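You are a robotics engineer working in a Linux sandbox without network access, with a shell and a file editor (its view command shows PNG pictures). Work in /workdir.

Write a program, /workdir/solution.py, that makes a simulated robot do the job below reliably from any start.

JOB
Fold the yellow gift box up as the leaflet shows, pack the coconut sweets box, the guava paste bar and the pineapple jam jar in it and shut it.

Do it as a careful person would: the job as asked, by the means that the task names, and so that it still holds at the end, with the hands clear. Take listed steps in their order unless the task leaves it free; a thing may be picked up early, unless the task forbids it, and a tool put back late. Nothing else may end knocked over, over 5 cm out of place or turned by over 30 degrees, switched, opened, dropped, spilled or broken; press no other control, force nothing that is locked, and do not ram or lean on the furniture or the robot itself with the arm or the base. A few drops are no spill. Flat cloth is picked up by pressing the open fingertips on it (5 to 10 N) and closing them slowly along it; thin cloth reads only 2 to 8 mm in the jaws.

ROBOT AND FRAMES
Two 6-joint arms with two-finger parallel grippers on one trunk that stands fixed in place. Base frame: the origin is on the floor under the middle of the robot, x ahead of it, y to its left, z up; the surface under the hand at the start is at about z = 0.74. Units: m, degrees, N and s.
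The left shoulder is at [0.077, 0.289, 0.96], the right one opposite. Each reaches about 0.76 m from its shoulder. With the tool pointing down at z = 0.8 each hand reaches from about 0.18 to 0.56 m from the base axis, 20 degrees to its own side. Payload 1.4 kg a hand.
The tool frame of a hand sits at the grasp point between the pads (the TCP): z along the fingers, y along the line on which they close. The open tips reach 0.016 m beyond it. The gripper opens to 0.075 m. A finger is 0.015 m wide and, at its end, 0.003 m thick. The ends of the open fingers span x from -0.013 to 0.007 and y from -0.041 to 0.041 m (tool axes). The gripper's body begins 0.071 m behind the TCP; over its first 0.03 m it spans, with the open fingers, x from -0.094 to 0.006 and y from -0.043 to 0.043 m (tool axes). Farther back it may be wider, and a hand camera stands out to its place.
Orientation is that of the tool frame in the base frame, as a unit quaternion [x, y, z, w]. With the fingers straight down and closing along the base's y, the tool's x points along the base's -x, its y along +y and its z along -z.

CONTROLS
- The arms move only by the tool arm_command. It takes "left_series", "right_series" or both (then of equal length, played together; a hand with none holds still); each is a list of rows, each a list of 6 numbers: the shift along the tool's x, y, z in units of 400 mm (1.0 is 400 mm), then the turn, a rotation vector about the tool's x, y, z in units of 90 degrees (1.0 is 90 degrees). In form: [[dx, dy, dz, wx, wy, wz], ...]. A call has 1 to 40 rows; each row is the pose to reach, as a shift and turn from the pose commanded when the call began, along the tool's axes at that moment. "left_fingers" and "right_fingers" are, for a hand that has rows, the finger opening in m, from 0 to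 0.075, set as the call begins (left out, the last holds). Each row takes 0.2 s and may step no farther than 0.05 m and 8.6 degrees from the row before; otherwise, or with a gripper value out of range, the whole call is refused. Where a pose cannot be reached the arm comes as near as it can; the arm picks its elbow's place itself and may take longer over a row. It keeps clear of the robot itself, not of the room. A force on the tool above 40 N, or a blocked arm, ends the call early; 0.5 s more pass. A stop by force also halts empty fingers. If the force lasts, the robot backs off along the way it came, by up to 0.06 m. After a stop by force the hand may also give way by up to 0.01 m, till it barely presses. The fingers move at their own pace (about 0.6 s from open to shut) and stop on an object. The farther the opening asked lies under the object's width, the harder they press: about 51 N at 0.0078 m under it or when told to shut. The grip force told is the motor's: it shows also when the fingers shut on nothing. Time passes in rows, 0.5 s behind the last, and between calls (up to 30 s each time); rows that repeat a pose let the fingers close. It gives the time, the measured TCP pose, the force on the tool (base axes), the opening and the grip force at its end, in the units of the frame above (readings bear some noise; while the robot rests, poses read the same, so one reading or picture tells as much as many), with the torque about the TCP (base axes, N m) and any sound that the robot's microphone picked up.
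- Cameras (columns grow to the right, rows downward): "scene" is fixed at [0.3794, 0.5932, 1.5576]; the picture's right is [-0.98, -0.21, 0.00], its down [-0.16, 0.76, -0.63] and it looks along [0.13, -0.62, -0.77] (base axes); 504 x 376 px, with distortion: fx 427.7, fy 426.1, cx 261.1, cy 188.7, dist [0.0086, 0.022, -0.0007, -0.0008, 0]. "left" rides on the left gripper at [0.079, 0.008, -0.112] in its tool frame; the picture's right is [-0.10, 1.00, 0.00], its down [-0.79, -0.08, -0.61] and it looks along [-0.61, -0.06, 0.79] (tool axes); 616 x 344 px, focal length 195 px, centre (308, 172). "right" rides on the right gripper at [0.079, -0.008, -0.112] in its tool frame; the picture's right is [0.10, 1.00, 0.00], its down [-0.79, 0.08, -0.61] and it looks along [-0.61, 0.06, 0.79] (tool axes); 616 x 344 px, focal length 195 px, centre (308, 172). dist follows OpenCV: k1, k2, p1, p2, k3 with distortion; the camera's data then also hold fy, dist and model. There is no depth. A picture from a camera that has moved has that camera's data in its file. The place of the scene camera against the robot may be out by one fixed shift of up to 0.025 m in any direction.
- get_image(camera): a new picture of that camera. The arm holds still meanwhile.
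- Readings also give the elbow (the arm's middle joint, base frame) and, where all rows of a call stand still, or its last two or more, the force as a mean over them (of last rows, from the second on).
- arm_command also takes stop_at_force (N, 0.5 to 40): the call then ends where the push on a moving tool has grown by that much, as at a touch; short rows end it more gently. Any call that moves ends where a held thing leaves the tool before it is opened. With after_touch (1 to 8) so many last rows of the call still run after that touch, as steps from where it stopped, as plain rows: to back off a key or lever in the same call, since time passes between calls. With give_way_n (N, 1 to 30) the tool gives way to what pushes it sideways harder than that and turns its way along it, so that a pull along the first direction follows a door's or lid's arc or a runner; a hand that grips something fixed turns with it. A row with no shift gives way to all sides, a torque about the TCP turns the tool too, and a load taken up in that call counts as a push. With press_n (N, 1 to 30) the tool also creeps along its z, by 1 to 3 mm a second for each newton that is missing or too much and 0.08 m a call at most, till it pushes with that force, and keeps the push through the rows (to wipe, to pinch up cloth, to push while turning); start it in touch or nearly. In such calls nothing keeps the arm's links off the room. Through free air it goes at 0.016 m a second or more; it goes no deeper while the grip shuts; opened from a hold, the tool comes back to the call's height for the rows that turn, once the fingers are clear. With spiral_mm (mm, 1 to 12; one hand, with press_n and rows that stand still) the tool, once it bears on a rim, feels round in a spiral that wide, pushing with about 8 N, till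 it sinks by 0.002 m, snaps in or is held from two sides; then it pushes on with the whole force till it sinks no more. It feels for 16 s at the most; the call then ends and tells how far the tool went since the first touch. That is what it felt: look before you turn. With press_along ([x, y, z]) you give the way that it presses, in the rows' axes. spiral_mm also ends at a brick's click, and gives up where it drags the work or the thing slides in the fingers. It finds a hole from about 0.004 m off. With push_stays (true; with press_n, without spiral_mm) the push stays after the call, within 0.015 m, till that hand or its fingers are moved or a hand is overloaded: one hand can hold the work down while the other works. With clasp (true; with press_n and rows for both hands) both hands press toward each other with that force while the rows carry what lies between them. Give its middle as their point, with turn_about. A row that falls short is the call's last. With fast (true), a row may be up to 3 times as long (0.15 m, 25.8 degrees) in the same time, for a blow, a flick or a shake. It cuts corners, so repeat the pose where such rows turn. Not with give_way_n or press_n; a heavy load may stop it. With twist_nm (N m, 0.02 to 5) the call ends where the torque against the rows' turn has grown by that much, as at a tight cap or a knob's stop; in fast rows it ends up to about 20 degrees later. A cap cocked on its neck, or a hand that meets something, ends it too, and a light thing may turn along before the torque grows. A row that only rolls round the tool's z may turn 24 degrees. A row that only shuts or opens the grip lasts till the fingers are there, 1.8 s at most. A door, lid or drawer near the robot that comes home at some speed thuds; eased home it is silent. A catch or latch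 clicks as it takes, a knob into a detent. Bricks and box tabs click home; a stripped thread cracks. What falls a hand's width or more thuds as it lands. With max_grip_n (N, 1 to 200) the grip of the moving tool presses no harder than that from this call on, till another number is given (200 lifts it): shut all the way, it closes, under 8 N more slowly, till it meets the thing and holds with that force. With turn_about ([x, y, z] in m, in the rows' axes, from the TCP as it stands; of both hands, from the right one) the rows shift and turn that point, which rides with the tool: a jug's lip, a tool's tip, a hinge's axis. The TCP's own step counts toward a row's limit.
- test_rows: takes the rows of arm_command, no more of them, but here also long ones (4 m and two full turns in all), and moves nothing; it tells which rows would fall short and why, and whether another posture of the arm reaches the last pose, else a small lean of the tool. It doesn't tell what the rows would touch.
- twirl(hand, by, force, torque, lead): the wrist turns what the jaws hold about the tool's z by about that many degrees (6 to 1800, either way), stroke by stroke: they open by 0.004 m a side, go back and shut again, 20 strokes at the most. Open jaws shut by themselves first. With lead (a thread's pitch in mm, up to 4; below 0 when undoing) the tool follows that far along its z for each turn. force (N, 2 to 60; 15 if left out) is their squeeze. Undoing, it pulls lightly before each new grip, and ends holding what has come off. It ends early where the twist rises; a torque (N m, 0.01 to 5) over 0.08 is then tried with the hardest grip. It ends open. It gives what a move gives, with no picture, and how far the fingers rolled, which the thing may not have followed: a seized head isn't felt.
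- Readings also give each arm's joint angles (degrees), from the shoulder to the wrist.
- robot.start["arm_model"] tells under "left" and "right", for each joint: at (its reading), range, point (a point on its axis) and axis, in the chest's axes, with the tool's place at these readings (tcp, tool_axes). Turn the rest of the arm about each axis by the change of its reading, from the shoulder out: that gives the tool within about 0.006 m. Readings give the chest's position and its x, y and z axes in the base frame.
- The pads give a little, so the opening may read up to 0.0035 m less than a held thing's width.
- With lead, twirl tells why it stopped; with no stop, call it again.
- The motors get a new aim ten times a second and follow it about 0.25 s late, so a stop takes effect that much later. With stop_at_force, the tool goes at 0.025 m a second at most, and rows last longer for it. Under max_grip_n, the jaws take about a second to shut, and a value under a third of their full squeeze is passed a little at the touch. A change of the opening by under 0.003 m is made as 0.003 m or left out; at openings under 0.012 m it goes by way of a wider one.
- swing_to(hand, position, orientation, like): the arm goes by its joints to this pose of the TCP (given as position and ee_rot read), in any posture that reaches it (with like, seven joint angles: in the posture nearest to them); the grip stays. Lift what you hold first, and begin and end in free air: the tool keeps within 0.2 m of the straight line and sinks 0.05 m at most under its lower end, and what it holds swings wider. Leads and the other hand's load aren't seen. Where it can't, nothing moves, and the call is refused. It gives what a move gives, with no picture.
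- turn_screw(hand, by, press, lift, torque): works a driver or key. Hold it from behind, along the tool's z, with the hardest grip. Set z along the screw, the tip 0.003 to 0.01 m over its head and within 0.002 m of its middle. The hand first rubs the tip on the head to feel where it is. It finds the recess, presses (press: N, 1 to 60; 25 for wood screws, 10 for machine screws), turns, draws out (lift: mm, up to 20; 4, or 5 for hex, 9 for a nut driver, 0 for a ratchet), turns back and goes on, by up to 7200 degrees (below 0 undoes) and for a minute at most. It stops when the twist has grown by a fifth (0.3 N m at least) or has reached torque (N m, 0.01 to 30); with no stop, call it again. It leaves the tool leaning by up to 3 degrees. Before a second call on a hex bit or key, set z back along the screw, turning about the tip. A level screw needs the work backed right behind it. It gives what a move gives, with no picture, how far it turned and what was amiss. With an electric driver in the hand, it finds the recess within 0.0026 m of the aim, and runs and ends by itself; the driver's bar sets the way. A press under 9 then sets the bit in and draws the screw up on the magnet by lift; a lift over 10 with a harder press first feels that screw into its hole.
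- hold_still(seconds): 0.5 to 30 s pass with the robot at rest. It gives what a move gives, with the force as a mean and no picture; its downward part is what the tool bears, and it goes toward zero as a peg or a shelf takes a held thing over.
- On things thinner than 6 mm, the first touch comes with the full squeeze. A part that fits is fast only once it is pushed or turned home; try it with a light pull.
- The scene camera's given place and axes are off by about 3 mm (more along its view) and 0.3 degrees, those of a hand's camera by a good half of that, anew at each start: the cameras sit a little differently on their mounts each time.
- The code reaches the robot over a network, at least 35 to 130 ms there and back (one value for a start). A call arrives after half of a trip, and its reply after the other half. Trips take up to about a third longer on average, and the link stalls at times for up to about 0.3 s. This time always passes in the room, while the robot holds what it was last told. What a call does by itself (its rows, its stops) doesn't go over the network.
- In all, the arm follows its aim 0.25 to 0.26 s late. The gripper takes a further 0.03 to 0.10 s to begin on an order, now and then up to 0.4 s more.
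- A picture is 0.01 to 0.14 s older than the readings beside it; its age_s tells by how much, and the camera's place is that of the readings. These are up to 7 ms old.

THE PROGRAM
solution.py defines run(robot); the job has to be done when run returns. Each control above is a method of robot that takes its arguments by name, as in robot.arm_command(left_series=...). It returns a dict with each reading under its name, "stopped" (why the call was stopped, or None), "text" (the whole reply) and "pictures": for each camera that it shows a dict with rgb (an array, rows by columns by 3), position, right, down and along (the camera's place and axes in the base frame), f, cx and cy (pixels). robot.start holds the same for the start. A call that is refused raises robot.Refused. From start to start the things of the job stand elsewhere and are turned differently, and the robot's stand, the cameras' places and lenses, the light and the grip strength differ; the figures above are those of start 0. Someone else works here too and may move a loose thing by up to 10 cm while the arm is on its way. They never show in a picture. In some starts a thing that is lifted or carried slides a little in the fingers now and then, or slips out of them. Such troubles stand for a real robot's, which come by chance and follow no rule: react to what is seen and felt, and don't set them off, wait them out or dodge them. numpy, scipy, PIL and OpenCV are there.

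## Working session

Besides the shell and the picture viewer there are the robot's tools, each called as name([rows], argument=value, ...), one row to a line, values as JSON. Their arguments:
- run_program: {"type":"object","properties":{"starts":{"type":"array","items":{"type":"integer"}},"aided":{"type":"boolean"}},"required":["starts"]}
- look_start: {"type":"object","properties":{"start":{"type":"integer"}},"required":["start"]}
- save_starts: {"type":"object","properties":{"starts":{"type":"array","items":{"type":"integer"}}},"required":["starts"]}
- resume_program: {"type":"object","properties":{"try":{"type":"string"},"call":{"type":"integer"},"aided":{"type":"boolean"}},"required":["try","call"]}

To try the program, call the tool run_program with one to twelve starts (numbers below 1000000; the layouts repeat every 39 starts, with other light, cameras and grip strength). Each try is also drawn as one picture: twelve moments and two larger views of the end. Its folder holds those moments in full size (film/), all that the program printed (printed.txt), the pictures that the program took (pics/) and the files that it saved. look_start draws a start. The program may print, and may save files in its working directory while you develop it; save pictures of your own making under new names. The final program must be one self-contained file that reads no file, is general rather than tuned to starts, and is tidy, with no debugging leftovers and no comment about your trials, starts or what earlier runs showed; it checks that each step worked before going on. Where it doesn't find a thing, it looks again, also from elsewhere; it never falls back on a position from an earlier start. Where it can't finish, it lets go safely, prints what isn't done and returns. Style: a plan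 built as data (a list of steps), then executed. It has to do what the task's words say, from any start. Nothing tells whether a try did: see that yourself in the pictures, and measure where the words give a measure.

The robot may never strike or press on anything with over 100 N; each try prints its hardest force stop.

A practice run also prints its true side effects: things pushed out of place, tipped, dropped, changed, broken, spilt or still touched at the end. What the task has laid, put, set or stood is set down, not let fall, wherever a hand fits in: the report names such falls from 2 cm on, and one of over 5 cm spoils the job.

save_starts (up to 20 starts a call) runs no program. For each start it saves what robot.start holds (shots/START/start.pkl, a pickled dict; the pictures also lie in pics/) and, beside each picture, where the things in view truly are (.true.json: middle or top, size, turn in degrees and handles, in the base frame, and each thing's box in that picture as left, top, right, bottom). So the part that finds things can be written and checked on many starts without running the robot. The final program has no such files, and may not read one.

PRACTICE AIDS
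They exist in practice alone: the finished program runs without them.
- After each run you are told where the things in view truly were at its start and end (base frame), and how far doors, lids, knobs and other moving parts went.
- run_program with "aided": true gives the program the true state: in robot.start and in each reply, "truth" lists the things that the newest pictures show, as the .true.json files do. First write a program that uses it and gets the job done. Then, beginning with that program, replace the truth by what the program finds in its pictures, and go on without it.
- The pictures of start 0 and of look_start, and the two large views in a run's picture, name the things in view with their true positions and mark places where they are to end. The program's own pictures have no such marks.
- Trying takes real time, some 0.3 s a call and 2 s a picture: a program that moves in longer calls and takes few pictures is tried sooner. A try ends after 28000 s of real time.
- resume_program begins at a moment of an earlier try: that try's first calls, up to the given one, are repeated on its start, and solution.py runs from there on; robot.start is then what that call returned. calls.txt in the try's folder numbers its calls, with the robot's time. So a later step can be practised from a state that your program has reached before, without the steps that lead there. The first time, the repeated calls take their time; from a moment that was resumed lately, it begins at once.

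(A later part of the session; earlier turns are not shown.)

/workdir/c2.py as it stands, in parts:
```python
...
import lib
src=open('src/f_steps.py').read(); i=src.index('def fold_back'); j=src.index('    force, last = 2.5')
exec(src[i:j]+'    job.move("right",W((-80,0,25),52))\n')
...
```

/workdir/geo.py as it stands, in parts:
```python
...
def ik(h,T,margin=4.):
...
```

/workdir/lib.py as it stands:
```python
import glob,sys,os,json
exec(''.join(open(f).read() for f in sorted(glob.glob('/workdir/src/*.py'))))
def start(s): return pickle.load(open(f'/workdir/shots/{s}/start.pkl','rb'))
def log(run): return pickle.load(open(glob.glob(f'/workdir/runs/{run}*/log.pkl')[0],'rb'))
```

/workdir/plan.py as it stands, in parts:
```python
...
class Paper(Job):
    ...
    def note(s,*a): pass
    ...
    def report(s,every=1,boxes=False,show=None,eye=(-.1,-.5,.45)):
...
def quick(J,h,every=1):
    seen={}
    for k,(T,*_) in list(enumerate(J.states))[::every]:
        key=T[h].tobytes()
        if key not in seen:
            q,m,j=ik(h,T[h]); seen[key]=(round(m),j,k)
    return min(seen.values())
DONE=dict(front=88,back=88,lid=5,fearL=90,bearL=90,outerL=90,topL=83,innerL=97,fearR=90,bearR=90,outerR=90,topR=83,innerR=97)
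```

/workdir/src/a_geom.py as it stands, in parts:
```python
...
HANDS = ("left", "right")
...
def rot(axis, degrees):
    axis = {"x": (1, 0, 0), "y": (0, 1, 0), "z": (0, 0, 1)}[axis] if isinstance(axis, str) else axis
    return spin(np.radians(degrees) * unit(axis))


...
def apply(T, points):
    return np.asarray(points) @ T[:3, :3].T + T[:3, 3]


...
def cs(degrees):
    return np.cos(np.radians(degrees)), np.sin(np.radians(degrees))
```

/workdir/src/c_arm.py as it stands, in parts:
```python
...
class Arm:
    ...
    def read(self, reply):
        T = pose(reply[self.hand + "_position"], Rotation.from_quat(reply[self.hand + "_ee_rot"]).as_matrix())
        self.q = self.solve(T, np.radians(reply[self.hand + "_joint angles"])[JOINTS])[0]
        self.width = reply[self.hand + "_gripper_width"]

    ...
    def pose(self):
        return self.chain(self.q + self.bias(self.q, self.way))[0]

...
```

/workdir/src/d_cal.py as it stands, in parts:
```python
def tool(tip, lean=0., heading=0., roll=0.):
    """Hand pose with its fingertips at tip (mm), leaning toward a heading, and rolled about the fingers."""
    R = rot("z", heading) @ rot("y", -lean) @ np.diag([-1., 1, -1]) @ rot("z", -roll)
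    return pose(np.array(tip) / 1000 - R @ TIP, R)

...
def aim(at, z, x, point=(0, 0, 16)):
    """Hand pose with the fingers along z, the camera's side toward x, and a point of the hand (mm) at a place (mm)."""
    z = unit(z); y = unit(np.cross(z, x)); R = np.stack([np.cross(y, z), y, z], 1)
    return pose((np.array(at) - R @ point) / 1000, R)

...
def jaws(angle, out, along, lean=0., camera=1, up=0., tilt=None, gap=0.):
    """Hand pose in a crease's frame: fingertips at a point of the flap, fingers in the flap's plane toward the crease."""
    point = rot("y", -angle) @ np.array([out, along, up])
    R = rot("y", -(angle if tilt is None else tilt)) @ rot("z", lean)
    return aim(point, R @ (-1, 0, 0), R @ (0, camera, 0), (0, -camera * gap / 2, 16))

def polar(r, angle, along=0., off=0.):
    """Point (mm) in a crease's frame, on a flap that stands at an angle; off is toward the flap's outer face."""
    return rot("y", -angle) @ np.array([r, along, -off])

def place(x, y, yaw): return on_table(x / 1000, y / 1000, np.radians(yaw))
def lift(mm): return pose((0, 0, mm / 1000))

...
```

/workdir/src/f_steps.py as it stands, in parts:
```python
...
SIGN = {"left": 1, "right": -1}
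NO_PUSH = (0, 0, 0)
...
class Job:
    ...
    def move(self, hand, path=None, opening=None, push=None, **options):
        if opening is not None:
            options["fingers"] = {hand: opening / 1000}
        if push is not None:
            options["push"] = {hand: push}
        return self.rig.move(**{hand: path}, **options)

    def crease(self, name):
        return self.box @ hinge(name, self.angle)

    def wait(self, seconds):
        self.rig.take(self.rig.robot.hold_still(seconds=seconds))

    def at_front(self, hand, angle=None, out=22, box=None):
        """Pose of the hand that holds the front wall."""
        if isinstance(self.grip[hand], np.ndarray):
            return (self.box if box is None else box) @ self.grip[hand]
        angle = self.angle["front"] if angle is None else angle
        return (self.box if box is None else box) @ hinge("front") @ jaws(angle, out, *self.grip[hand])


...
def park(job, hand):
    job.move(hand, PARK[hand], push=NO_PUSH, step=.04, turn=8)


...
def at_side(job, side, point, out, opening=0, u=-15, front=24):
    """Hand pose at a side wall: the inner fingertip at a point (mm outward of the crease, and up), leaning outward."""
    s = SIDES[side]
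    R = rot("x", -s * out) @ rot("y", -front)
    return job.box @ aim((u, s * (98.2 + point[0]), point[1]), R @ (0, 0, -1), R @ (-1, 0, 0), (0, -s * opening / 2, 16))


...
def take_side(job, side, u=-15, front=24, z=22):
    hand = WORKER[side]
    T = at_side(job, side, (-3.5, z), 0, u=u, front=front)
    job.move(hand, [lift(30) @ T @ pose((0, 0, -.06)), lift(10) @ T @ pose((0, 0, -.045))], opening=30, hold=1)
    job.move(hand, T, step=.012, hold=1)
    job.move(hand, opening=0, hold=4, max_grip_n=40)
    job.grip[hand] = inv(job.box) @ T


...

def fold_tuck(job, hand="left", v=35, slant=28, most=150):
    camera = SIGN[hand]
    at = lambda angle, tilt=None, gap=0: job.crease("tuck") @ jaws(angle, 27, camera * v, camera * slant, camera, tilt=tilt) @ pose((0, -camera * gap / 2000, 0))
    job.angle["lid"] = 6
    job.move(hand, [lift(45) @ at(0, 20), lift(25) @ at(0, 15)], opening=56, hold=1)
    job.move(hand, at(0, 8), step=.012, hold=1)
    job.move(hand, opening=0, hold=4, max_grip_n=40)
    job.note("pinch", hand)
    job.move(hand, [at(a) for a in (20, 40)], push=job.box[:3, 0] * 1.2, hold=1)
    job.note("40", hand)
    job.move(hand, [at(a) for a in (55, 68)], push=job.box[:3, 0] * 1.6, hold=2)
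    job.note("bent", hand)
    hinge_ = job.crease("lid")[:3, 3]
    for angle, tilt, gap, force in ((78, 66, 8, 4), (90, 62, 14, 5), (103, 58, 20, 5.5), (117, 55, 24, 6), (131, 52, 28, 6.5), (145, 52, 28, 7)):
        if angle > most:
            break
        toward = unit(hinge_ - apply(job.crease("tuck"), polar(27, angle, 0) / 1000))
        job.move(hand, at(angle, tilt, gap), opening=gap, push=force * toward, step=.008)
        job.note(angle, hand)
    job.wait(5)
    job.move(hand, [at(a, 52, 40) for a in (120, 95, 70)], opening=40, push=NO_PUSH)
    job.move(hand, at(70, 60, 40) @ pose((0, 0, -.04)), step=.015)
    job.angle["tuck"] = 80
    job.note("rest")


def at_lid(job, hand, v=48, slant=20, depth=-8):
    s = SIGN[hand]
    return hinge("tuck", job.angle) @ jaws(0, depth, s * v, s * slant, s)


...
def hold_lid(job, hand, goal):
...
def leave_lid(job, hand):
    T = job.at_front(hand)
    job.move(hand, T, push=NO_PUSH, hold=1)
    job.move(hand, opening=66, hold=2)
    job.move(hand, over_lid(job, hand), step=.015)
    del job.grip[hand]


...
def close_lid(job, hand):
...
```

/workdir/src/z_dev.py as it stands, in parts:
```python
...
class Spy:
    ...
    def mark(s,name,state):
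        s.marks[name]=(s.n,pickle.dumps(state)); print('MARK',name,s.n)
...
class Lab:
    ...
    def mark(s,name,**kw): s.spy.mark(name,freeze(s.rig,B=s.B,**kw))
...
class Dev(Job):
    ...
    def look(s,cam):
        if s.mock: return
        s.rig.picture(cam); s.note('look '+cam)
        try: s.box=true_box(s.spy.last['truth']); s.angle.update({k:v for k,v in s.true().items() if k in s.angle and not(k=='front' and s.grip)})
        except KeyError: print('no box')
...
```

View /workdir/v/a.png

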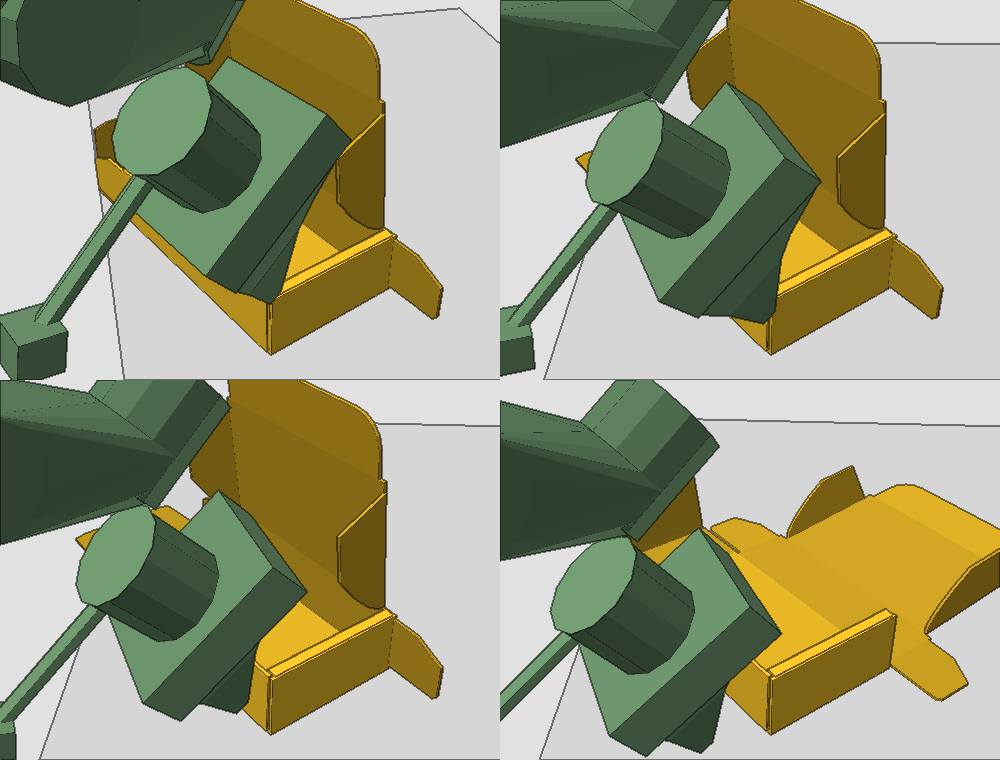

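```bash
cd /workdir && python3 - <<'E'
s=open('src/f_steps.py').read()
a=s.index('def fold_tuck'); b=s.index('def at_lid')
s=s[:a]+'''def fold_tuck(job, hand="right", v=25, slant=25, most=172, first=15):
    s = SIGN[hand]
    def at(angle, tilt=None, gap=0, r=27):
        return job.crease("tuck") @ jaws(angle, r, s * v, s * slant, s, tilt=tilt) @ pose((0, -s * (gap + 3 * bool(gap)) / 2000, 0))
    back = job.box[:3, 0]
    job.move(hand, job.at_front(hand), push=NO_PUSH, hold=1)
    job.move(hand, opening=30, hold=1)
    del job.grip[hand]
    job.angle["lid"] = 5
    job.move(hand, at(5, first), step=.012, hold=1)
    job.move(hand, opening=0, hold=4, max_grip_n=40)
    job.note("pinch", hand)
    job.move(hand, [at(a) for a in (20, 40)], push=back * 1.8, hold=1)
    job.note("40", hand)
    job.move(hand, [at(a) for a in (60, 80, 95)], push=back * 2.2, hold=2)
    job.note("bent", hand)
    job.move(hand, at(97, 92, 3, 30), push=job.crease("tuck")[:3, :3] @ polar(0, 100, 0, -4.5), step=.008)
    for angle, tilt, gap, force in ((108, 86, 10, 5), (120, 78, 18, 5.3), (133, 72, 24, 5.6), (146, 70, 28, 6), (160, 70, 28, 6.3), (174, 70, 28, 6.8)):
        if angle > most + 5:
            break
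        job.move(hand, at(angle, tilt, gap, 34), opening=gap, push=job.crease("tuck")[:3, :3] @ polar(0, angle - 8, 0, -force), step=.008)
        job.note(angle, hand)
    job.wait(8)
    job.move(hand, [at(a, 70, 28, 40) for a in (150, 125, 100)], push=NO_PUSH)
    job.move(hand, lift(20) @ at(90, 70, 28, 70), step=.015)
    job.angle["tuck"] = 95
    job.note("rest")


'''+s[b:]
s=s.replace("[lift(30) @ T @ pose((0, 0, -.06)), lift(10) @ T @ pose((0, 0, -.045))], opening=30","[lift(70) @ T @ pose((0, 0, -.04)), lift(32) @ T @ pose((0, 0, -.01))], opening=30")
open('src/f_steps.py','w').write(s)
E
cat > d2.py <<'E'
from plan import *
for B in ((440,130,10),(455,150,18),(470,150,18),(450,170,25),(480,130,15),(440,190,25)):
  for tv,sl in ((25,25),(25,15),(10,30)):
    J=Paper(place(*B),dict(DONE,tuck=0,lid=10,wingL=86,wingR=88)); J.grip['left']=inv(J.box)@at_side(J,'L',(-3.5,34),0,u=-12,front=45); J.T['left']=J.at_front('left')
    J.grip['right']=at_lid(J,'right')
    fold_tuck(J,'right',tv,sl); print(B,tv,sl,J.report(boxes=True))
E
python3 d2.py
```

```text
(440, 130, 10) 25 25 L(28, 'J3@0') R(-99, 'J0@0') arms(-3, 'j5', 'body', 3) bx204 goods40 wall-313 low55 box(13, 'l', 'body', 'wingL', 0)
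(440, 130, 10) 25 15 L(28, 'J3@0') R(-99, 'J0@0') arms(-14, 'j5', 'body', 3) bx199 goods40 wall-311 low55 box(13, 'l', 'body', 'wingL', 0)
(440, 130, 10) 10 30 L(28, 'J3@0') R(-99, 'J0@0') arms(-8, 'j5', 'body', 3) bx207 goods40 wall-313 low55 box(13, 'l', 'body', 'wingL', 0)
(455, 150, 18) 25 25 L(30, 'J3@0') R(-99, 'J0@0') arms(-9, 'j5', 'body', 3) bx229 goods40 wall-312 low55 box(13, 'l', 'body', 'wingL', 0)
(455, 150, 18) 25 15 L(30, 'J3@0') R(-99, 'J0@0') arms(-19, 'j5', 'body', 3) bx220 goods40 wall-311 low55 box(13, 'l', 'body', 'wingL', 0)
(455, 150, 18) 10 30 L(30, 'J3@0') R(-99, 'J0@0') arms(-13, 'j5', 'body', 3) bx233 goods40 wall-312 low55 box(13, 'l', 'body', 'wingL', 0)
(470, 150, 18) 25 25 L(33, 'J3@0') R(-99, 'J0@0') arms(-8, 'j5', 'body', 3) bx243 goods40 wall-312 low55 box(13, 'l', 'body', 'wingL', 0)
(470, 150, 18) 25 15 L(33, 'J3@0') R(-99, 'J0@0') arms(-18, 'j5', 'body', 3) bx233 goods40 wall-311 low55 box(13, 'l', 'body', 'wingL', 0)
(470, 150, 18) 10 30 L(33, 'J3@0') R(-99, 'J0@0') arms(-12, 'j5', 'body', 3) bx246 goods40 wall-312 low55 box(13, 'l', 'body', 'wingL', 0)
(450, 170, 25) 25 25 L(28, 'J3@0') R(-99, 'J0@0') arms(-15, 'j5', 'body', 4) bx234 goods40 wall-312 low55 box(13, 'l', 'body', 'wingL', 0)
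(450, 170, 25) 25 15 L(28, 'J3@0') R(-99, 'J0@0') arms(-23, 'j5', 'body', 3) bx225 goods40 wall-310 low55 box(13, 'l', 'body', 'wingL', 0)
(450, 170, 25) 10 30 L(28, 'J3@0') R(-99, 'J0@0') arms(-18, 'j5', 'body', 3) bx234 goods40 wall-312 low55 box(13, 'l', 'body', 'wingL', 0)
(480, 130, 15) 25 25 L(37, 'J3@0') R(-99, 'J0@0') arms(-7, 'j5', 'body', 3) bx246 goods40 wall-313 low55 box(13, 'l', 'body', 'wingL', 0)
(480, 130, 15) 25 15 L(37, 'J3@0') R(-99, 'J0@0') arms(-16, 'j5', 'body', 3) bx238 goods40 wall-312 low55 box(13, 'l', 'body', 'wingL', 0)
(480, 130, 15) 10 30 L(37, 'J3@0') R(-99, 'J0@0') arms(-10, 'j5', 'body', 3) bx249 goods40 wall-313 low55 box(13, 'l', 'body', 'wingL', 0)
(440, 190, 25) 25 25 L(24, 'J3@0') R(-99, 'J0@0') arms(-12, 'j5', 'body', 3) bx224 goods40 wall-311 low55 box(13, 'l', 'body', 'wingL', 0)
(440, 190, 25) 25 15 L(24, 'J3@0') R(-99, 'J0@0') arms(-21, 'j5', 'body', 3) bx218 goods40 wall-309 low55 box(13, 'l', 'body', 'wingL', 0)
(440, 190, 25) 10 30 L(24, 'J3@0') R(-99, 'J0@0') arms(-15, 'j5', 'body', 3) bx224 goods40 wall-311 low55 box(13, 'l', 'body', 'wingL', 0)
```

```bash
cd /workdir && sed -n '/^def ik/,/^def /p' geo.py | head -30; cat > d2.py <<'E'
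from plan import *
h='right'
for r in (520,560,600,640,670):
  row=[]
  for lean in (60,70,80,90,95,100,105):
    o=[]
    for side in (0,15,30):
        T=aim((60+r*cs(40)[0],-300+r*cs(40)[1],895),rot('z',40-side)@rot('y',-lean)@(0,0,-1),rot('z',40-side)@(0,-1,0))
        q,m,j=ik(h,T); o.append('%d/%d'%(m,j) if m>-90 else '-')
    row.append('%d:%s'%(lean,','.join(o)))
  print(r,'  '.join(row))
print(np.degrees(ARM[h].limits).round())
E
python3 d2.py
```

```text
def ik(h,T,margin=4.):
    a=ARM[h]; best=None
    for q0 in (a.q0,np.radians([30 if h=='left' else -30,50,60,40,90,0])):
        q,ok=a.solve(T,q0)
        q=(q-a.limits.mean(1)+np.pi)%(2*np.pi)-np.pi+a.limits.mean(1)
        if ok:
            m=np.degrees(np.diff(a.limits)[:,0]/2-np.abs(q-a.limits.mean(1))); m[2]=min(m[2],np.degrees(q[2])-15)
            if best is None or m.min()>best[1]: best=(q,m.min(),int(m.argmin())+1)
            if best[1]>0: break
    return best or (None,-99,0)
520 60:31/6,42/6,49/5  70:30/6,38/6,44/5  80:16/4,22/4,32/4  90:-3/4,1/4,8/4  95:-11/4,-7/4,-2/4  100:-19/4,-15/4,-11/4  105:-26/4,-22/4,-19/4
560 60:31/6,41/6,50/5  70:30/6,37/6,45/5  80:22/4,28/4,38/4  90:4/4,8/4,15/4  95:-4/4,0/4,5/4  100:-11/4,-7/4,-3/4  105:-17/4,-14/4,-11/4
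600 60:30/6,41/6,51/5  70:30/6,37/6,46/5  80:28/4,32/6,37/6  90:11/4,16/4,23/4  95:3/4,7/4,13/4  100:-3/4,0/4,5/4  105:-9/4,-6/4,-2/4
640 60:30/6,40/6,50/3  70:29/6,37/6,46/6  80:28/6,32/6,37/6  90:18/4,23/4,27/6  95:11/4,15/4,22/4  100:4/4,8/4,14/4  105:-1/4,2/4,7/4
670 60:30/6,40/6,32/3  70:29/6,36/6,45/6  80:28/6,32/6,37/6  90:24/4,27/6,27/6  95:17/4,22/4,23/6  100:11/4,15/4,18/6  105:5/4,9/4,14/6
[[-148.  173.]
 [ -88.  118.]
 [   2.  175.]
 [ -88.   88.]
 [   2.  178.]
 [-118.  118.]]
```

```bash
cd /workdir && python3 - <<'E'
s=open('src/f_steps.py').read()
s=s.replace('job.angle["lid"] = 5\n    job.move(hand, at(5, first)','job.angle["lid"] = 3\n    job.move(hand, at(5, first)')
s=s.replace("for a in (60, 80, 95)], push=back * 2.2","for a in (60, 75, 88)], push=back * 2.2")
s=s.replace("at(97, 92, 3, 30), push=job.crease(\"tuck\")[:3, :3] @ polar(0, 100, 0, -4.5)","at(92, 87, 3, 29), push=job.crease(\"tuck\")[:3, :3] @ polar(0, 108, 0, -4.5)")
s=s.replace("((108, 86, 10, 5), (120, 78, 18, 5.3)","((106, 84, 10, 5), (120, 78, 18, 5.3)")
s=s.replace("polar(0, angle - 8, 0, -force)","polar(0, angle + (140 - angle) / 3, 0, -force)")
s=s.replace('''    job.move(hand, job.at_front(hand), push=NO_PUSH, hold=1)
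    job.move(hand, opening=30, hold=1)
    del job.grip[hand]
    job.angle["lid"] = 3''','''    job.move(hand, job.at_front(hand), push=NO_PUSH, hold=1)
    job.move(hand, opening=30, hold=1)
    del job.grip[hand]
    job.angle["lid"] = 3''')
open('src/f_steps.py','w').write(s)
E
cat > d2.py <<'E'
from plan import *
for B in ((430,125,-10),(440,140,-10),(450,130,-5),(440,150,-20),(460,110,-15)):
  for tv,sl in ((25,25),(30,35)):
    J=Paper(place(*B),dict(DONE,tuck=0,lid=10,wingL=86,wingR=88)); J.grip['left']=inv(J.box)@at_side(J,'L',(-3.5,34),0,u=-12,front=45); J.T['left']=J.at_front('left')
    J.grip['right']=at_lid(J,'right')
    fold_tuck(J,'right',tv,sl); print(B,tv,sl,J.report(boxes=True))
E
python3 d2.py
```

```text
(430, 125, -10) 25 25 L(30, 'J3@0') R(18, 'J4@6') arms(18, 'body', 'body', 6) bx194 goods40 wall-312 low55 box(13, 'l', 'body', 'wingL', 0)
(430, 125, -10) 30 35 L(30, 'J3@0') R(12, 'J4@6') arms(40,) bx190 goods40 wall-314 low55 box(13, 'l', 'body', 'wingL', 0)
(440, 140, -10) 25 25 L(32, 'J3@0') R(-99, 'J0@0') arms(18, 'body', 'body', 6) bx203 goods40 wall-311 low55 box(13, 'l', 'body', 'wingL', 0)
(440, 140, -10) 30 35 L(32, 'J3@0') R(-99, 'J0@0') arms(40,) bx200 goods40 wall-313 low55 box(13, 'l', 'body', 'wingL', 0)
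(450, 130, -5) 25 25 L(33, 'J3@0') R(-99, 'J0@0') arms(18, 'body', 'body', 6) bx212 goods40 wall-312 low55 box(13, 'l', 'body', 'wingL', 0)
(450, 130, -5) 30 35 L(33, 'J3@0') R(-99, 'J0@0') arms(40,) bx213 goods40 wall-314 low55 box(13, 'l', 'body', 'wingL', 0)
(440, 150, -20) 25 25 L(37, 'J3@0') R(-99, 'J0@0') arms(18, 'body', 'body', 6) bx204 goods40 wall-309 low55 box(13, 'l', 'body', 'wingL', 0)
(440, 150, -20) 30 35 L(37, 'J3@0') R(-99, 'J0@0') arms(40,) bx196 goods40 wall-312 low55 box(13, 'l', 'body', 'wingL', 0)
(460, 110, -15) 25 25 L(40, 'J3@0') R(13, 'J3@0') arms(18, 'body', 'body', 6) bx218 goods40 wall-313 low55 box(13, 'l', 'body', 'wingL', 0)
(460, 110, -15) 30 35 L(40, 'J3@0') R(13, 'J3@0') arms(40,) bx213 goods40 wall-315 low55 box(13, 'l', 'body', 'wingL', 0)
```

```bash
cd /workdir && sed -i 's/hand="right", v=25, slant=25, most=172/hand="right", v=28, slant=28, most=172/' src/f_steps.py && cat > e29.py <<'E'
def run(robot):
    with Dev(robot,'054_start7','wingR') as J:
        leave_lid(J,'left'); J.look('left'); park(J,'left'); J.move('right',tool((360,-20,1010),35,30))
        hold_lid(J,'right',place(430,120,-10)); J.look('right')
        take_side(J,'L',-12,45,34); J.move('left',J.at_front('left'),push=(0,0,-7),hold=1); J.look('right'); J.mark('held')
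        fold_tuck(J); J.look('right'); J.mark('tuck')
E
./t e29.py
```

```text
resume 054_start7 264
dry okcall 21 right body 0.174
call 22 right body 0.171
```

resume_program(try="054_start7", call=264, aided=true)

```text
start 7: the program ran to its end; ended at 618 s after 34 calls; force stops 0; side effects: sweets box left side is still touched; sweets box left inner is still touched; picture: runs/056_start7/film.png
truly, at the start (base frame, m): yellow gift box middle [0.481, 0.098, 0.741], turned -84.0 degrees; coconut sweets box middle [0.59, -0.188, 0.765], turned -86.0 degrees; yellow gift box inside top [0.485, 0.099, 0.743], turned -84.0 degrees; guava paste bar middle [0.505, -0.188, 0.762], turned -86.0 degrees; pineapple jam jar middle [0.423, -0.189, 0.769], turned -89.0 degrees; yellow gift box front wall middle [0.399, 0.09, 0.741], turned to 0.0 degrees (shut 90.0, open 0.0); yellow gift box left front ear middle [0.389, 0.209, 0.741], turned to -0.0 degrees (shut 90.0, open 0.0); yellow gift box right front ear middle [0.412, -0.029, 0.741], turned to -0.0 degrees (shut 90.0, open 0.0); yellow gift box left outer wall middle [0.469, 0.222, 0.741], turned to -0.0 degrees (shut 90.0, open 0.0); yellow gift box left wall top middle [0.466, 0.25, 0.741], turned to 0.0 degrees (shut 90.0, open 0.0); sweets board middle [0.505, -0.188, 0.745], turned -89.0 degrees; yellow gift box left inner wall middle [0.463, 0.278, 0.741], turned to 0.0 degrees (shut 90.0, open 0.0); yellow gift box right inner wall middle [0.498, -0.082, 0.741], turned to 0.0 degrees (shut 90.0, open 0.0); yellow gift box right outer wall middle [0.493, -0.025, 0.741], turned to -0.0 degrees (shut 90.0, open 0.0); yellow gift box right wall top middle [0.496, -0.054, 0.741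], turned to 0.0 degrees (shut 90.0, open 0.0); yellow gift box back wall middle [0.563, 0.106, 0.741], turned to -0.0 degrees (shut 90.0, open 0.0)
truly, at the end (base frame, m): yellow gift box middle [0.426, 0.123, 0.741], turned -100.0 degrees; coconut sweets box middle [0.43, 0.17, 0.758], turned 166.0 degrees; yellow gift box inside top [0.43, 0.122, 0.743], turned -100.0 degrees; guava paste bar middle [0.409, 0.071, 0.755], turned 170.0 degrees; pineapple jam jar middle [0.42, 0.119, 0.762], turned 171.0 degrees; yellow gift box left wall top middle [0.443, 0.217, 0.793], turned to 83.8 degrees (shut 90.0, open 0.0); yellow gift box left inner wall middle [0.442, 0.214, 0.768], turned to 96.7 degrees (shut 90.0, open 0.0); yellow gift box left outer wall middle [0.443, 0.22, 0.767], turned to 89.6 degrees (shut 90.0, open 0.0); yellow gift box tuck flap middle [0.462, 0.117, 0.915], turned to 53.9 degrees (shut 90.0, open 0.0); yellow gift box left lid wing middle [0.477, 0.204, 0.849], turned to 85.8 degrees (shut 90.0, open 0.0); yellow gift box front wall middle [0.371, 0.133, 0.767], turned to 89.6 degrees (shut 90.0, open 0.0); yellow gift box right lid wing middle [0.447, 0.031, 0.849], turned to 88.4 degrees (shut 90.0, open 0.0); yellow gift box lid middle [0.48, 0.114, 0.847], turned to -0.6 degrees (shut 90.0, open 0.0); yellow gift box back wall middle [0.482, 0.113, 0.767], turned to 91.2 degrees (shut 90.0, open 0.0); yellow gift box right wall top middle [0.41, 0.029, 0.793], turned to 80.7 degrees (shut 90.0, open 0.0); yellow gift box right front ear middle [0.379, 0.035, 0.766], turned to 89.5 degrees (shut 90.0, open 0.0)
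truly, parts that move: yellow gift box front wall turns from 90 (shut) to 0 (open) degrees: 0 at the start, 0 to 89.6 on the way, 89.6 at the end; yellow gift box left front ear turns from 90 (shut) to 0 (open) degrees: -0 at the start, -0 to 89.5 on the way, 89.5 at the end; yellow gift box right front ear turns from 90 (shut) to 0 (open) degrees: -0 at the start, -0 to 89.5 on the way, 89.5 at the end; yellow gift box left outer wall turns from 90 (shut) to 0 (open) degrees: -0 at the start, -0 to 89.7 on the way, 89.6 at the end; yellow gift box left wall top turns from 90 (shut) to 0 (open) degrees: 0 at the start, 0 to 83.8 on the way, 83.8 at the end; yellow gift box left inner wall turns from 90 (shut) to 0 (open) degrees: 0 at the start, 0 to 96.7 on the way, 96.7 at the end; yellow gift box right inner wall turns from 90 (shut) to 0 (open) degrees: 0 at the start, 0 to 98.5 on the way, 98.4 at the end; yellow gift box right outer wall turns from 90 (shut) to 0 (open) degrees: -0 at the start, -0 to 89.5 on the way, 89.5 at the end
268 look left box+0,+0,+0 front=90 back=91 lid=6 fearL=90 outerL=90 topL=83 innerL=96 wingL=86 topR=81 wingR=88
273 pinch r(35,-49,150)e(-1,-1,-1)w2 box+0,+0,+0 front=90 back=91 lid=10 topL=83 innerL=96 wingL=86 outerR=90 topR=81 innerR=98 wingR=88
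276 look right box-2,+1,+0 front=90 back=91 lid=9 topL=83 innerL=96 wingL=86 outerR=90 topR=81 innerR=98 wingR=88
281 look right box+0,+0,+0 front=90 back=91 lid=10 outerL=90 topL=84 innerL=97 wingL=86 topR=81 innerR=98 wingR=88
MARK held 281
285 pinch r(40,-30,183)e(-3,-2,-4)w2 box+0,+0,+0 front=90 back=90 lid=6 tuck=12 outerL=90 topL=84 innerL=97 wingL=86 topR=81 innerR=98 wingR=88
286 40 r(27,-32,177)e(-2,-4,-3)w2 box+0,+0,+0 front=90 back=90 lid=10 tuck=33 outerL=90 topL=84 innerL=97 wingL=86 topR=81 innerR=98 wingR=88
287 bent r(24,-32,161)e(4,-4,2)w2 box+0,+1,+0 front=90 back=90 lid=8 tuck=85 outerL=90 topL=84 innerL=97 wingL=86 topR=81 innerR=98 wingR=88
289 106 r(20,-30,155)e(4,-2,13)w11 box+0,+1,+0 front=90 back=90 lid=9 tuck=84 outerL=90 topL=84 innerL=97 wingL=86 topR=81 innerR=98 wingR=88
290 120 r(21,-28,153)e(3,0,22)w18 box+0,+1,+0 front=90 back=90 lid=7 tuck=82 outerL=90 topL=84 innerL=97 wingL=86 topR=81 innerR=98 wingR=88
291 133 r(33,-28,153)e(12,0,31)w25 box+0,+1,+0 front=90 back=89 lid=2 tuck=82 outerL=90 topL=84 innerL=97 wingL=86 topR=81 innerR=98 wingR=88
292 146 r(39,-28,149)e(13,0,33)w29 box+0,+1,+0 front=90 back=88 tuck=86 outerL=90 topL=84 innerL=97 wingL=86 topR=81 innerR=98 wingR=88
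293 160 r(50,-28,150)e(15,0,37)w29 box+0,+1,+0 front=90 back=88 lid=-5 tuck=89 outerL=90 topL=84 innerL=97 wingL=86 topR=81 innerR=98 wingR=88
294 174 r(57,-28,150)e(14,0,38)w29 box+0,+1,+0 front=90 back=88 lid=-8 tuck=91 outerL=90 topL=84 innerL=97 wingL=86 topR=81 innerR=98 wingR=88
297 rest box+0,+1,+0 front=90 back=91 tuck=54 outerL=90 topL=84 innerL=97 wingL=86 topR=81 innerR=98 wingR=88
298 look right box+0,+1,+0 front=90 back=91 tuck=54 outerL=90 topL=84 innerL=97 wingL=86 fearR=90 topR=81 wingR=88
MARK tuck 298
```

```bash
cd /workdir
python3 - <<'E'
s=open('src/f_steps.py').read()
a=s.index('    job.move(hand, at(92, 87, 3, 29)'); b=s.index('    job.wait(8)')
s=s[:a]+'''    job.mark("square")
    crease = job.crease("tuck")
    arm, angle, force, gap = job.rig.arm[hand], 88, 5.5, 3
    for _ in range(12):
        tilt = np.interp(angle, (90, 135), (84, 62))
        gap = max(gap, round(np.interp(angle, (85, 125), (6, 26)) / 4) * 4)
        job.move(hand, at(min(angle + 14, 176), tilt, gap, 28), opening=gap, push=crease[:3, :3] @ polar(0, angle + 6, 0, -force), step=.008, hold=1)
        x, _, z = apply(inv(crease) @ arm.pose(), (0, s * arm.width / 2, .016))
        before, angle = angle, np.degrees(np.arctan2(z, x)) % 360
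        job.note((round(angle), round(np.hypot(x, z) * 1000), force), hand)
        if angle > most:
            break
        force = min(11, force + (1 if angle < before + 7 else .3))
'''+s[b:]
s=s.replace("def at(angle, tilt=None, gap=0, r=27):","def at(angle, tilt=None, gap=0, r=31):")
open('src/f_steps.py','w').write(s)
E
cat > e30.py <<'E'
def run(robot):
    with Dev(robot,'056_start7','held') as J:
        fold_tuck(J); J.look('right'); J.mark('tuck')
E
./t e30.py
```

```text
resume 056_start7 281
dry ok
```

resume_program(try="056_start7", call=281, aided=true)

```text
start 7: the program ran to its end; ended at 618 s after 17 calls; force stops 0; side effects: sweets box left side is still touched; sweets box left inner is still touched; picture: runs/057_start7/film.png
truly, at the start (base frame, m): yellow gift box middle [0.481, 0.098, 0.741], turned -84.0 degrees; coconut sweets box middle [0.59, -0.188, 0.765], turned -86.0 degrees; yellow gift box inside top [0.485, 0.099, 0.743], turned -84.0 degrees; guava paste bar middle [0.505, -0.188, 0.762], turned -86.0 degrees; pineapple jam jar middle [0.423, -0.189, 0.769], turned -89.0 degrees; yellow gift box front wall middle [0.399, 0.09, 0.741], turned to 0.0 degrees (shut 90.0, open 0.0); yellow gift box left front ear middle [0.389, 0.209, 0.741], turned to -0.0 degrees (shut 90.0, open 0.0); yellow gift box right front ear middle [0.412, -0.029, 0.741], turned to -0.0 degrees (shut 90.0, open 0.0); yellow gift box left outer wall middle [0.469, 0.222, 0.741], turned to -0.0 degrees (shut 90.0, open 0.0); yellow gift box left wall top middle [0.466, 0.25, 0.741], turned to 0.0 degrees (shut 90.0, open 0.0); sweets board middle [0.505, -0.188, 0.745], turned -89.0 degrees; yellow gift box left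 inner wall middle [0.463, 0.278, 0.741], turned to 0.0 degrees (shut 90.0, open 0.0); yellow gift box right inner wall middle [0.498, -0.082, 0.741], turned to 0.0 degrees (shut 90.0, open 0.0); yellow gift box right outer wall middle [0.493, -0.025, 0.741], turned to -0.0 degrees (shut 90.0, open 0.0); yellow gift box right wall top middle [0.496, -0.054, 0.741], turned to 0.0 degrees (shut 90.0, open 0.0); yellow gift box back wall middle [0.563, 0.106, 0.741], turned to -0.0 degrees (shut 90.0, open 0.0)
truly, at the end (base frame, m): yellow gift box middle [0.426, 0.123, 0.741], turned -100.0 degrees; coconut sweets box middle [0.43, 0.17, 0.758], turned 166.0 degrees; yellow gift box inside top [0.43, 0.123, 0.743], turned -100.0 degrees; guava paste bar middle [0.408, 0.072, 0.755], turned 170.0 degrees; pineapple jam jar middle [0.42, 0.12, 0.762], turned 171.0 degrees; yellow gift box left wall top middle [0.443, 0.217, 0.793], turned to 83.8 degrees (shut 90.0, open 0.0); yellow gift box left inner wall middle [0.442, 0.214, 0.768], turned to 96.7 degrees (shut 90.0, open 0.0); yellow gift box left outer wall middle [0.443, 0.22, 0.767], turned to 89.6 degrees (shut 90.0, open 0.0); yellow gift box tuck flap middle [0.467, 0.116, 0.911], turned to 69.0 degrees (shut 90.0, open 0.0); yellow gift box left lid wing middle [0.482, 0.203, 0.85], turned to 85.8 degrees (shut 90.0, open 0.0); yellow gift box front wall middle [0.371, 0.133, 0.767], turned to 89.6 degrees (shut 90.0, open 0.0); yellow gift box right lid wing middle [0.452, 0.03, 0.85], turned to 88.4 degrees (shut 90.0, open 0.0); yellow gift box lid middle [0.485, 0.113, 0.847], turned to -1.3 degrees (shut 90.0, open 0.0); yellow gift box back wall middle [0.482, 0.114, 0.767], turned to 89.0 degrees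 (shut 90.0, open 0.0); yellow gift box right wall top middle [0.41, 0.03, 0.793], turned to 80.7 degrees (shut 90.0, open 0.0); yellow gift box right front ear middle [0.379, 0.035, 0.766], turned to 89.5 degrees (shut 90.0, open 0.0)
truly, parts that move: yellow gift box front wall turns from 90 (shut) to 0 (open) degrees: 0 at the start, 0 to 89.6 on the way, 89.6 at the end; yellow gift box left front ear turns from 90 (shut) to 0 (open) degrees: -0 at the start, -0 to 89.5 on the way, 89.5 at the end; yellow gift box right front ear turns from 90 (shut) to 0 (open) degrees: -0 at the start, -0 to 89.5 on the way, 89.5 at the end; yellow gift box left outer wall turns from 90 (shut) to 0 (open) degrees: -0 at the start, -0 to 89.8 on the way, 89.6 at the end; yellow gift box left wall top turns from 90 (shut) to 0 (open) degrees: 0 at the start, 0 to 83.8 on the way, 83.8 at the end; yellow gift box left inner wall turns from 90 (shut) to 0 (open) degrees: 0 at the start, 0 to 96.7 on the way, 96.7 at the end; yellow gift box right inner wall turns from 90 (shut) to 0 (open) degrees: 0 at the start, 0 to 98.5 on the way, 98.4 at the end; yellow gift box right outer wall turns from 90 (shut) to 0 (open) degrees: -0 at the start, -0 to 89.5 on the way, 89.5 at the end
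285 pinch r(40,-31,186)e(-2,-3,-5)w2 box+0,+0,+0 front=90 back=90 lid=5 tuck=13 outerL=90 topL=84 innerL=97 wingL=86 topR=81 innerR=98 wingR=88
286 40 r(24,-33,180)e(-2,-5,-3)w2 box+0,+0,+0 front=90 back=90 lid=10 tuck=32 outerL=90 topL=84 innerL=97 wingL=86 topR=81 innerR=98 wingR=88
287 bent r(20,-31,161)e(3,-3,1)w2 box+0,+1,+0 front=90 back=90 lid=8 tuck=85 outerL=90 topL=84 innerL=97 wingL=86 topR=81 innerR=98 wingR=88
MARK square 287
288 (86, 31, 5.5) r(17,-28,156)e(-4,0,9)w9 box+0,+1,+0 front=90 back=90 lid=8 tuck=85 outerL=90 topL=84 innerL=97 wingL=86 topR=81 innerR=98 wingR=88
289 (90, 28, 6.5) r(19,-28,154)e(-1,0,6)w9 box+0,+1,+0 front=90 back=90 lid=7 tuck=89 outerL=90 topL=84 innerL=97 wingL=86 topR=81 innerR=98 wingR=88
290 (98, 28, 7.5) r(20,-29,150)e(-1,-1,3)w9 box+0,+1,+0 front=90 back=90 lid=7 tuck=100 outerL=90 topL=84 innerL=97 wingL=86 topR=81 innerR=98 wingR=88
291 (101, 23, 7.8) r(25,-28,148)e(3,0,7)w13 box+0,+1,+0 front=90 back=89 lid=5 tuck=109 outerL=90 topL=84 innerL=97 wingL=86 topR=81 innerR=98 wingR=88
292 (113, 23, 8.8) r(27,-30,142)e(5,-2,4)w17 box+0,+1,+0 front=90 back=89 lid=6 tuck=118 outerL=90 topL=84 innerL=97 wingL=86 topR=81 innerR=98 wingR=88
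293 (163, 63, 9.100000000000001) r(31,-48,89)e(7,-20,-41)w20 box+0,+1,+0 back=89 lid=4 tuck=70 outerL=90 topL=84 innerL=97 wingL=86 outerR=90 topR=81 innerR=98 wingR=88
294 (229, 29, 9.400000000000002) r(67,-47,132)e(24,-19,12)w24 box+0,+1,+0 front=90 back=88 lid=-9 tuck=69 outerL=90 topL=84 innerL=97 wingL=86 topR=81 innerR=98 wingR=88
297 rest box+0,+1,+0 front=90 back=89 tuck=69 outerL=90 topL=84 innerL=97 wingL=86 topR=81 innerR=98 wingR=88
298 look right box+0,+1,+0 front=90 back=89 tuck=69 outerL=90 topL=84 innerL=97 wingL=86 fearR=90 topR=81 wingR=88
MARK tuck 298
```

```bash
cd /workdir && python3 - <<'E'
s=open('src/f_steps.py').read()
a=s.index('    crease = job.crease("tuck")\n    arm, angle'); b=s.index('    job.angle["tuck"] = 95')
s=s[:a]+'''    crease = job.crease("tuck")
    def press(angle, tilt, gap, force):
        job.move(hand, at(angle, tilt, gap, 29), opening=gap, push=crease[:3, :3] @ polar(0, angle + 4, 0, -force), step=.008, hold=1)
        x, _, z = apply(inv(crease) @ job.rig.arm[hand].pose(), (0, s * job.rig.arm[hand].width / 2, .016))
        job.note((angle, round(np.degrees(np.arctan2(z, x)) % 360), round(np.hypot(x, z) * 1000), force), hand)
    for row in ((92, 84, 8, 5), (96, 70, 20, 5.5), (100, 55, 30, 6), (108, 42, 36, 6.3), (122, 44, 36, 6.8), (136, 52, 36, 7.3), (150, 62, 36, 7.8), (164, 72, 36, 8.2), (176, 78, 36, 8.6)):
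        press(*row)
    job.wait(8)
    job.move(hand, [at(a, 70, 36, 40) for a in (150, 125, 100)], push=NO_PUSH)
    job.move(hand, lift(20) @ at(90, 70, 36, 70), step=.015)
'''+s[b:]
s=s.replace("def at(angle, tilt=None, gap=0, r=31):","def at(angle, tilt=None, gap=0, r=34):")
open('src/f_steps.py','w').write(s)
E
./t e30.py
```

```text
resume 056_start7 281
dry ok
```

resume_program(try="056_start7", call=281, aided=true)

```text
start 7: the program ran to its end; ended at 622 s after 19 calls; force stops 0; side effects: sweets box left side is still touched; sweets box left inner is still touched; picture: runs/058_start7/film.png
truly, at the start (base frame, m): yellow gift box middle [0.481, 0.098, 0.741], turned -84.0 degrees; coconut sweets box middle [0.59, -0.188, 0.765], turned -86.0 degrees; yellow gift box inside top [0.485, 0.099, 0.743], turned -84.0 degrees; guava paste bar middle [0.505, -0.188, 0.762], turned -86.0 degrees; pineapple jam jar middle [0.423, -0.189, 0.769], turned -89.0 degrees; yellow gift box front wall middle [0.399, 0.09, 0.741], turned to 0.0 degrees (shut 90.0, open 0.0); yellow gift box left front ear middle [0.389, 0.209, 0.741], turned to -0.0 degrees (shut 90.0, open 0.0); yellow gift box right front ear middle [0.412, -0.029, 0.741], turned to -0.0 degrees (shut 90.0, open 0.0); yellow gift box left outer wall middle [0.469, 0.222, 0.741], turned to -0.0 degrees (shut 90.0, open 0.0); yellow gift box left wall top middle [0.466, 0.25, 0.741], turned to 0.0 degrees (shut 90.0, open 0.0); sweets board middle [0.505, -0.188, 0.745], turned -89.0 degrees; yellow gift box left inner wall middle [0.463, 0.278, 0.741], turned to 0.0 degrees (shut 90.0, open 0.0); yellow gift box right inner wall middle [0.498, -0.082, 0.741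], turned to 0.0 degrees (shut 90.0, open 0.0); yellow gift box right outer wall middle [0.493, -0.025, 0.741], turned to -0.0 degrees (shut 90.0, open 0.0); yellow gift box right wall top middle [0.496, -0.054, 0.741], turned to 0.0 degrees (shut 90.0, open 0.0); yellow gift box back wall middle [0.563, 0.106, 0.741], turned to -0.0 degrees (shut 90.0, open 0.0)
truly, at the end (base frame, m): yellow gift box middle [0.426, 0.123, 0.741], turned -100.0 degrees; coconut sweets box middle [0.43, 0.17, 0.758], turned 166.0 degrees; yellow gift box inside top [0.43, 0.122, 0.743], turned -100.0 degrees; guava paste bar middle [0.408, 0.072, 0.755], turned 170.0 degrees; pineapple jam jar middle [0.42, 0.119, 0.762], turned 171.0 degrees; yellow gift box left front ear middle [0.411, 0.222, 0.766], turned to 89.5 degrees (shut 90.0, open 0.0); yellow gift box left wall top middle [0.443, 0.217, 0.793], turned to 83.7 degrees (shut 90.0, open 0.0); yellow gift box left inner wall middle [0.442, 0.214, 0.768], turned to 96.8 degrees (shut 90.0, open 0.0); yellow gift box left outer wall middle [0.443, 0.22, 0.767], turned to 89.6 degrees (shut 90.0, open 0.0); yellow gift box tuck flap middle [0.459, 0.117, 0.911], turned to 64.1 degrees (shut 90.0, open 0.0); yellow gift box left lid wing middle [0.477, 0.204, 0.849], turned to 85.8 degrees (shut 90.0, open 0.0); yellow gift box front wall middle [0.37, 0.133, 0.767], turned to 89.6 degrees (shut 90.0, open 0.0); yellow gift box right lid wing middle [0.446, 0.031, 0.849], turned to 88.4 degrees (shut 90.0, open 0.0); yellow gift box lid middle [0.48, 0.114, 0.847], turned to 0.1 degrees (shut 90.0, open 0.0); yellow gift box back wall middle [0.481, 0.114, 0.767], turned to 91.2 degrees (shut 90.0, open 0.0); yellow gift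 box right wall top middle [0.41, 0.029, 0.793], turned to 80.7 degrees (shut 90.0, open 0.0)
truly, parts that move: yellow gift box front wall turns from 90 (shut) to 0 (open) degrees: 0 at the start, 0 to 89.6 on the way, 89.6 at the end; yellow gift box left front ear turns from 90 (shut) to 0 (open) degrees: -0 at the start, -0 to 89.5 on the way, 89.5 at the end; yellow gift box right front ear turns from 90 (shut) to 0 (open) degrees: -0 at the start, -0 to -0 on the way, -0 at the end; yellow gift box left outer wall turns from 90 (shut) to 0 (open) degrees: -0 at the start, -0 to 89.7 on the way, 89.6 at the end; yellow gift box left wall top turns from 90 (shut) to 0 (open) degrees: 0 at the start, 0 to 83.8 on the way, 83.7 at the end; yellow gift box left inner wall turns from 90 (shut) to 0 (open) degrees: 0 at the start, 0 to 96.8 on the way, 96.8 at the end; yellow gift box right inner wall turns from 90 (shut) to 0 (open) degrees: 0 at the start, 0 to 98.5 on the way, 98.4 at the end; yellow gift box right outer wall turns from 90 (shut) to 0 (open) degrees: -0 at the start, -0 to -0 on the way, -0 at the end
285 pinch r(39,-31,189)e(-3,-3,-5)w2 box+0,+0,+0 front=90 back=90 lid=5 tuck=12 fearL=90 outerL=90 topL=84 innerL=97 wingL=86 topR=81 innerR=98 wingR=88
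286 40 r(22,-32,181)e(-3,-4,-4)w2 box+0,+0,+0 front=90 back=90 lid=11 tuck=32 fearL=90 outerL=90 topL=84 innerL=97 wingL=86 topR=81 innerR=98 wingR=88
287 bent r(17,-31,161)e(4,-3,1)w2 box+0,+1,+0 front=90 back=90 lid=8 tuck=85 fearL=90 outerL=90 topL=84 innerL=97 wingL=86 topR=81 innerR=98 wingR=88
MARK square 287
288 (92, 84, 33, 5) r(14,-28,157)e(-4,0,5)w9 box+0,+1,+0 front=90 back=90 lid=8 tuck=84 fearL=90 outerL=90 topL=84 innerL=97 wingL=86 topR=81 innerR=98 wingR=88
289 (96, 76, 27, 5.5) r(18,-28,155)e(2,0,11)w20 box+0,+1,+0 front=90 back=90 lid=5 tuck=81 fearL=90 outerL=90 topL=84 innerL=97 wingL=86 topR=81 innerR=98 wingR=88
290 (100, 72, 24, 6) r(17,-29,153)e(6,-1,13)w31 box+0,+1,+0 front=90 back=89 lid=4 tuck=82 fearL=90 outerL=90 topL=84 innerL=97 wingL=86 topR=81 innerR=98 wingR=88
291 (108, 65, 16, 6.3) r(21,-28,153)e(13,0,17)w36 box+0,+1,+0 front=90 back=89 tuck=86 fearL=90 outerL=90 topL=84 innerL=97 wingL=86 topR=81 innerR=98 wingR=88
292 (122, 110, 12, 6.8) r(25,-31,142)e(14,-3,13)w36 box+0,+1,+0 front=90 back=88 tuck=112 fearL=90 outerL=90 topL=84 innerL=97 wingL=86 topR=81 innerR=98 wingR=88
293 (136, 145, 8, 7.3) r(34,-31,138)e(16,-3,16)w36 box+0,+1,+0 front=90 back=88 lid=-2 tuck=120 fearL=90 outerL=90 topL=84 innerL=97 wingL=86 topR=81 innerR=98 wingR=88
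294 (150, 197, 6, 7.8) r(43,-31,138)e(16,-3,21)w36 box+0,+1,+0 front=90 back=88 lid=-5 tuck=117 fearL=90 outerL=90 topL=84 innerL=97 wingL=86 topR=81 innerR=98 wingR=88
295 (164, 248, 9, 8.2) r(53,-31,140)e(16,-3,27)w36 box+0,+1,+0 front=90 back=88 lid=-9 tuck=109 fearL=90 outerL=90 topL=84 innerL=97 wingL=86 topR=81 innerR=98 wingR=88
296 (176, 275, 17, 8.6) r(63,-32,146)e(18,-4,33)w36 box+0,+1,+0 front=90 back=87 lid=-7 tuck=94 fearL=90 outerL=90 topL=84 innerL=97 wingL=86 topR=81 innerR=98 wingR=88
299 rest box+0,+1,+0 front=90 back=91 tuck=64 fearL=90 outerL=90 topL=84 innerL=97 wingL=86 topR=81 innerR=98 wingR=88
300 look right box+0,+1,+0 front=90 back=91 tuck=64 fearL=90 outerL=90 topL=84 innerL=97 wingL=86 topR=81 wingR=88
MARK tuck 300
```

```bash
cd /workdir
cat > d2.py <<'E'
from plan import *
for B in ((426,123,-10),(400,30,0),(410,80,-10)):
  for h in HANDS:
    J=Paper(place(*B),dict(DONE,tuck=0,lid=6,wingL=86,wingR=88)); J.mark=lambda *a:0
    close_lid(J,h); print(B,h,quick(J,h),J.report())
E
python3 d2.py; sed -n '/^def at_corner/,/^GOODS/p' src/f_steps.py
```

```text
(426, 123, -10) left (29, 4, 0) L(29, 'J4@0') R(35, 'J4@0') arms(40,) bx276 goods40 wall-330 low86
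(426, 123, -10) right (-99, 0, 0) L(33, 'J4@0') R(-99, 'J0@0') arms(40,) bx292 goods40 wall0 low86
(400, 30, 0) left (19, 4, 0) L(19, 'J4@0') R(35, 'J4@0') arms(40,) bx265 goods40 wall-330 low86
(400, 30, 0) right (4, 4, 0) L(33, 'J4@0') R(4, 'J4@0') arms(40,) bx265 goods40 wall-310 low86
(410, 80, -10) left (27, 4, 0) L(27, 'J4@0') R(35, 'J4@0') arms(40,) bx260 goods40 wall-330 low86
(410, 80, -10) right (-99, 0, 0) L(33, 'J4@0') R(-99, 'J0@0') arms(32, 'body', 'j5', 6) bx276 goods40 wall-303 low86
def at_corner(job, hand, open_, on_lid, lean, opening, v=0, back=0):
    """Hand pose with the far fingertip on the lid, so many mm from its free edge, and the near one before the tuck flap."""
    way = lambda a: np.array([cs(a)[0], 0, cs(a)[1]])
    point = np.array([57.5, v, 52.4]) + (108.5 - on_lid) * way(180 - open_) + (1.4 + back) * way(90 - open_)
    return job.box @ aim(point, way(lean - 90), (0, SIGN[hand], 0), (0, SIGN[hand] * opening / 2, 16))


def close_lid(job, hand):
    at = lambda *a, **k: at_corner(job, hand, *a, **k)
    job.move(hand, [lift(50) @ at(85, 14, 14, 75, back=12), at(85, 14, 14, 75, back=12)], opening=75, hold=1)
    job.note("over", hand)
    job.move(hand, [at(a, r, 14, 75) for a, r in ((75, 16), (60, 20), (48, 24), (38, 27))], step=.012, hold=1)
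    job.note("down", hand)
    job.mark("lid_down")
    for open_, lean, opening in ((36, 12, 50), (35, 14, 40), (33, 16, 31)):
        job.move(hand, at(open_, 28, lean, opening), opening=opening, step=.008, hold=1, max_grip_n=20)
        job.note((open_, opening), hand)
    job.move(hand, [at(a, 28, 48 - a, 31) for a in (28, 22, 17)], step=.006, hold=1, push=(0, 0, -1.5))
    job.note("in", hand)
    job.move(hand, at(15, 28, 30, 62), opening=62, hold=2)
    job.note("open", hand)
    job.move(hand, at(0, 26, 25, 62), step=.006, hold=1, push=(0, 0, -6))
    job.note("shut", hand)
    job.move(hand, lift(70) @ at(0, 26, 25, 62), push=NO_PUSH)


GOODS = {"coconut sweets box": dict(width=42, height=30, depth=13, v=51, grip=5),
```

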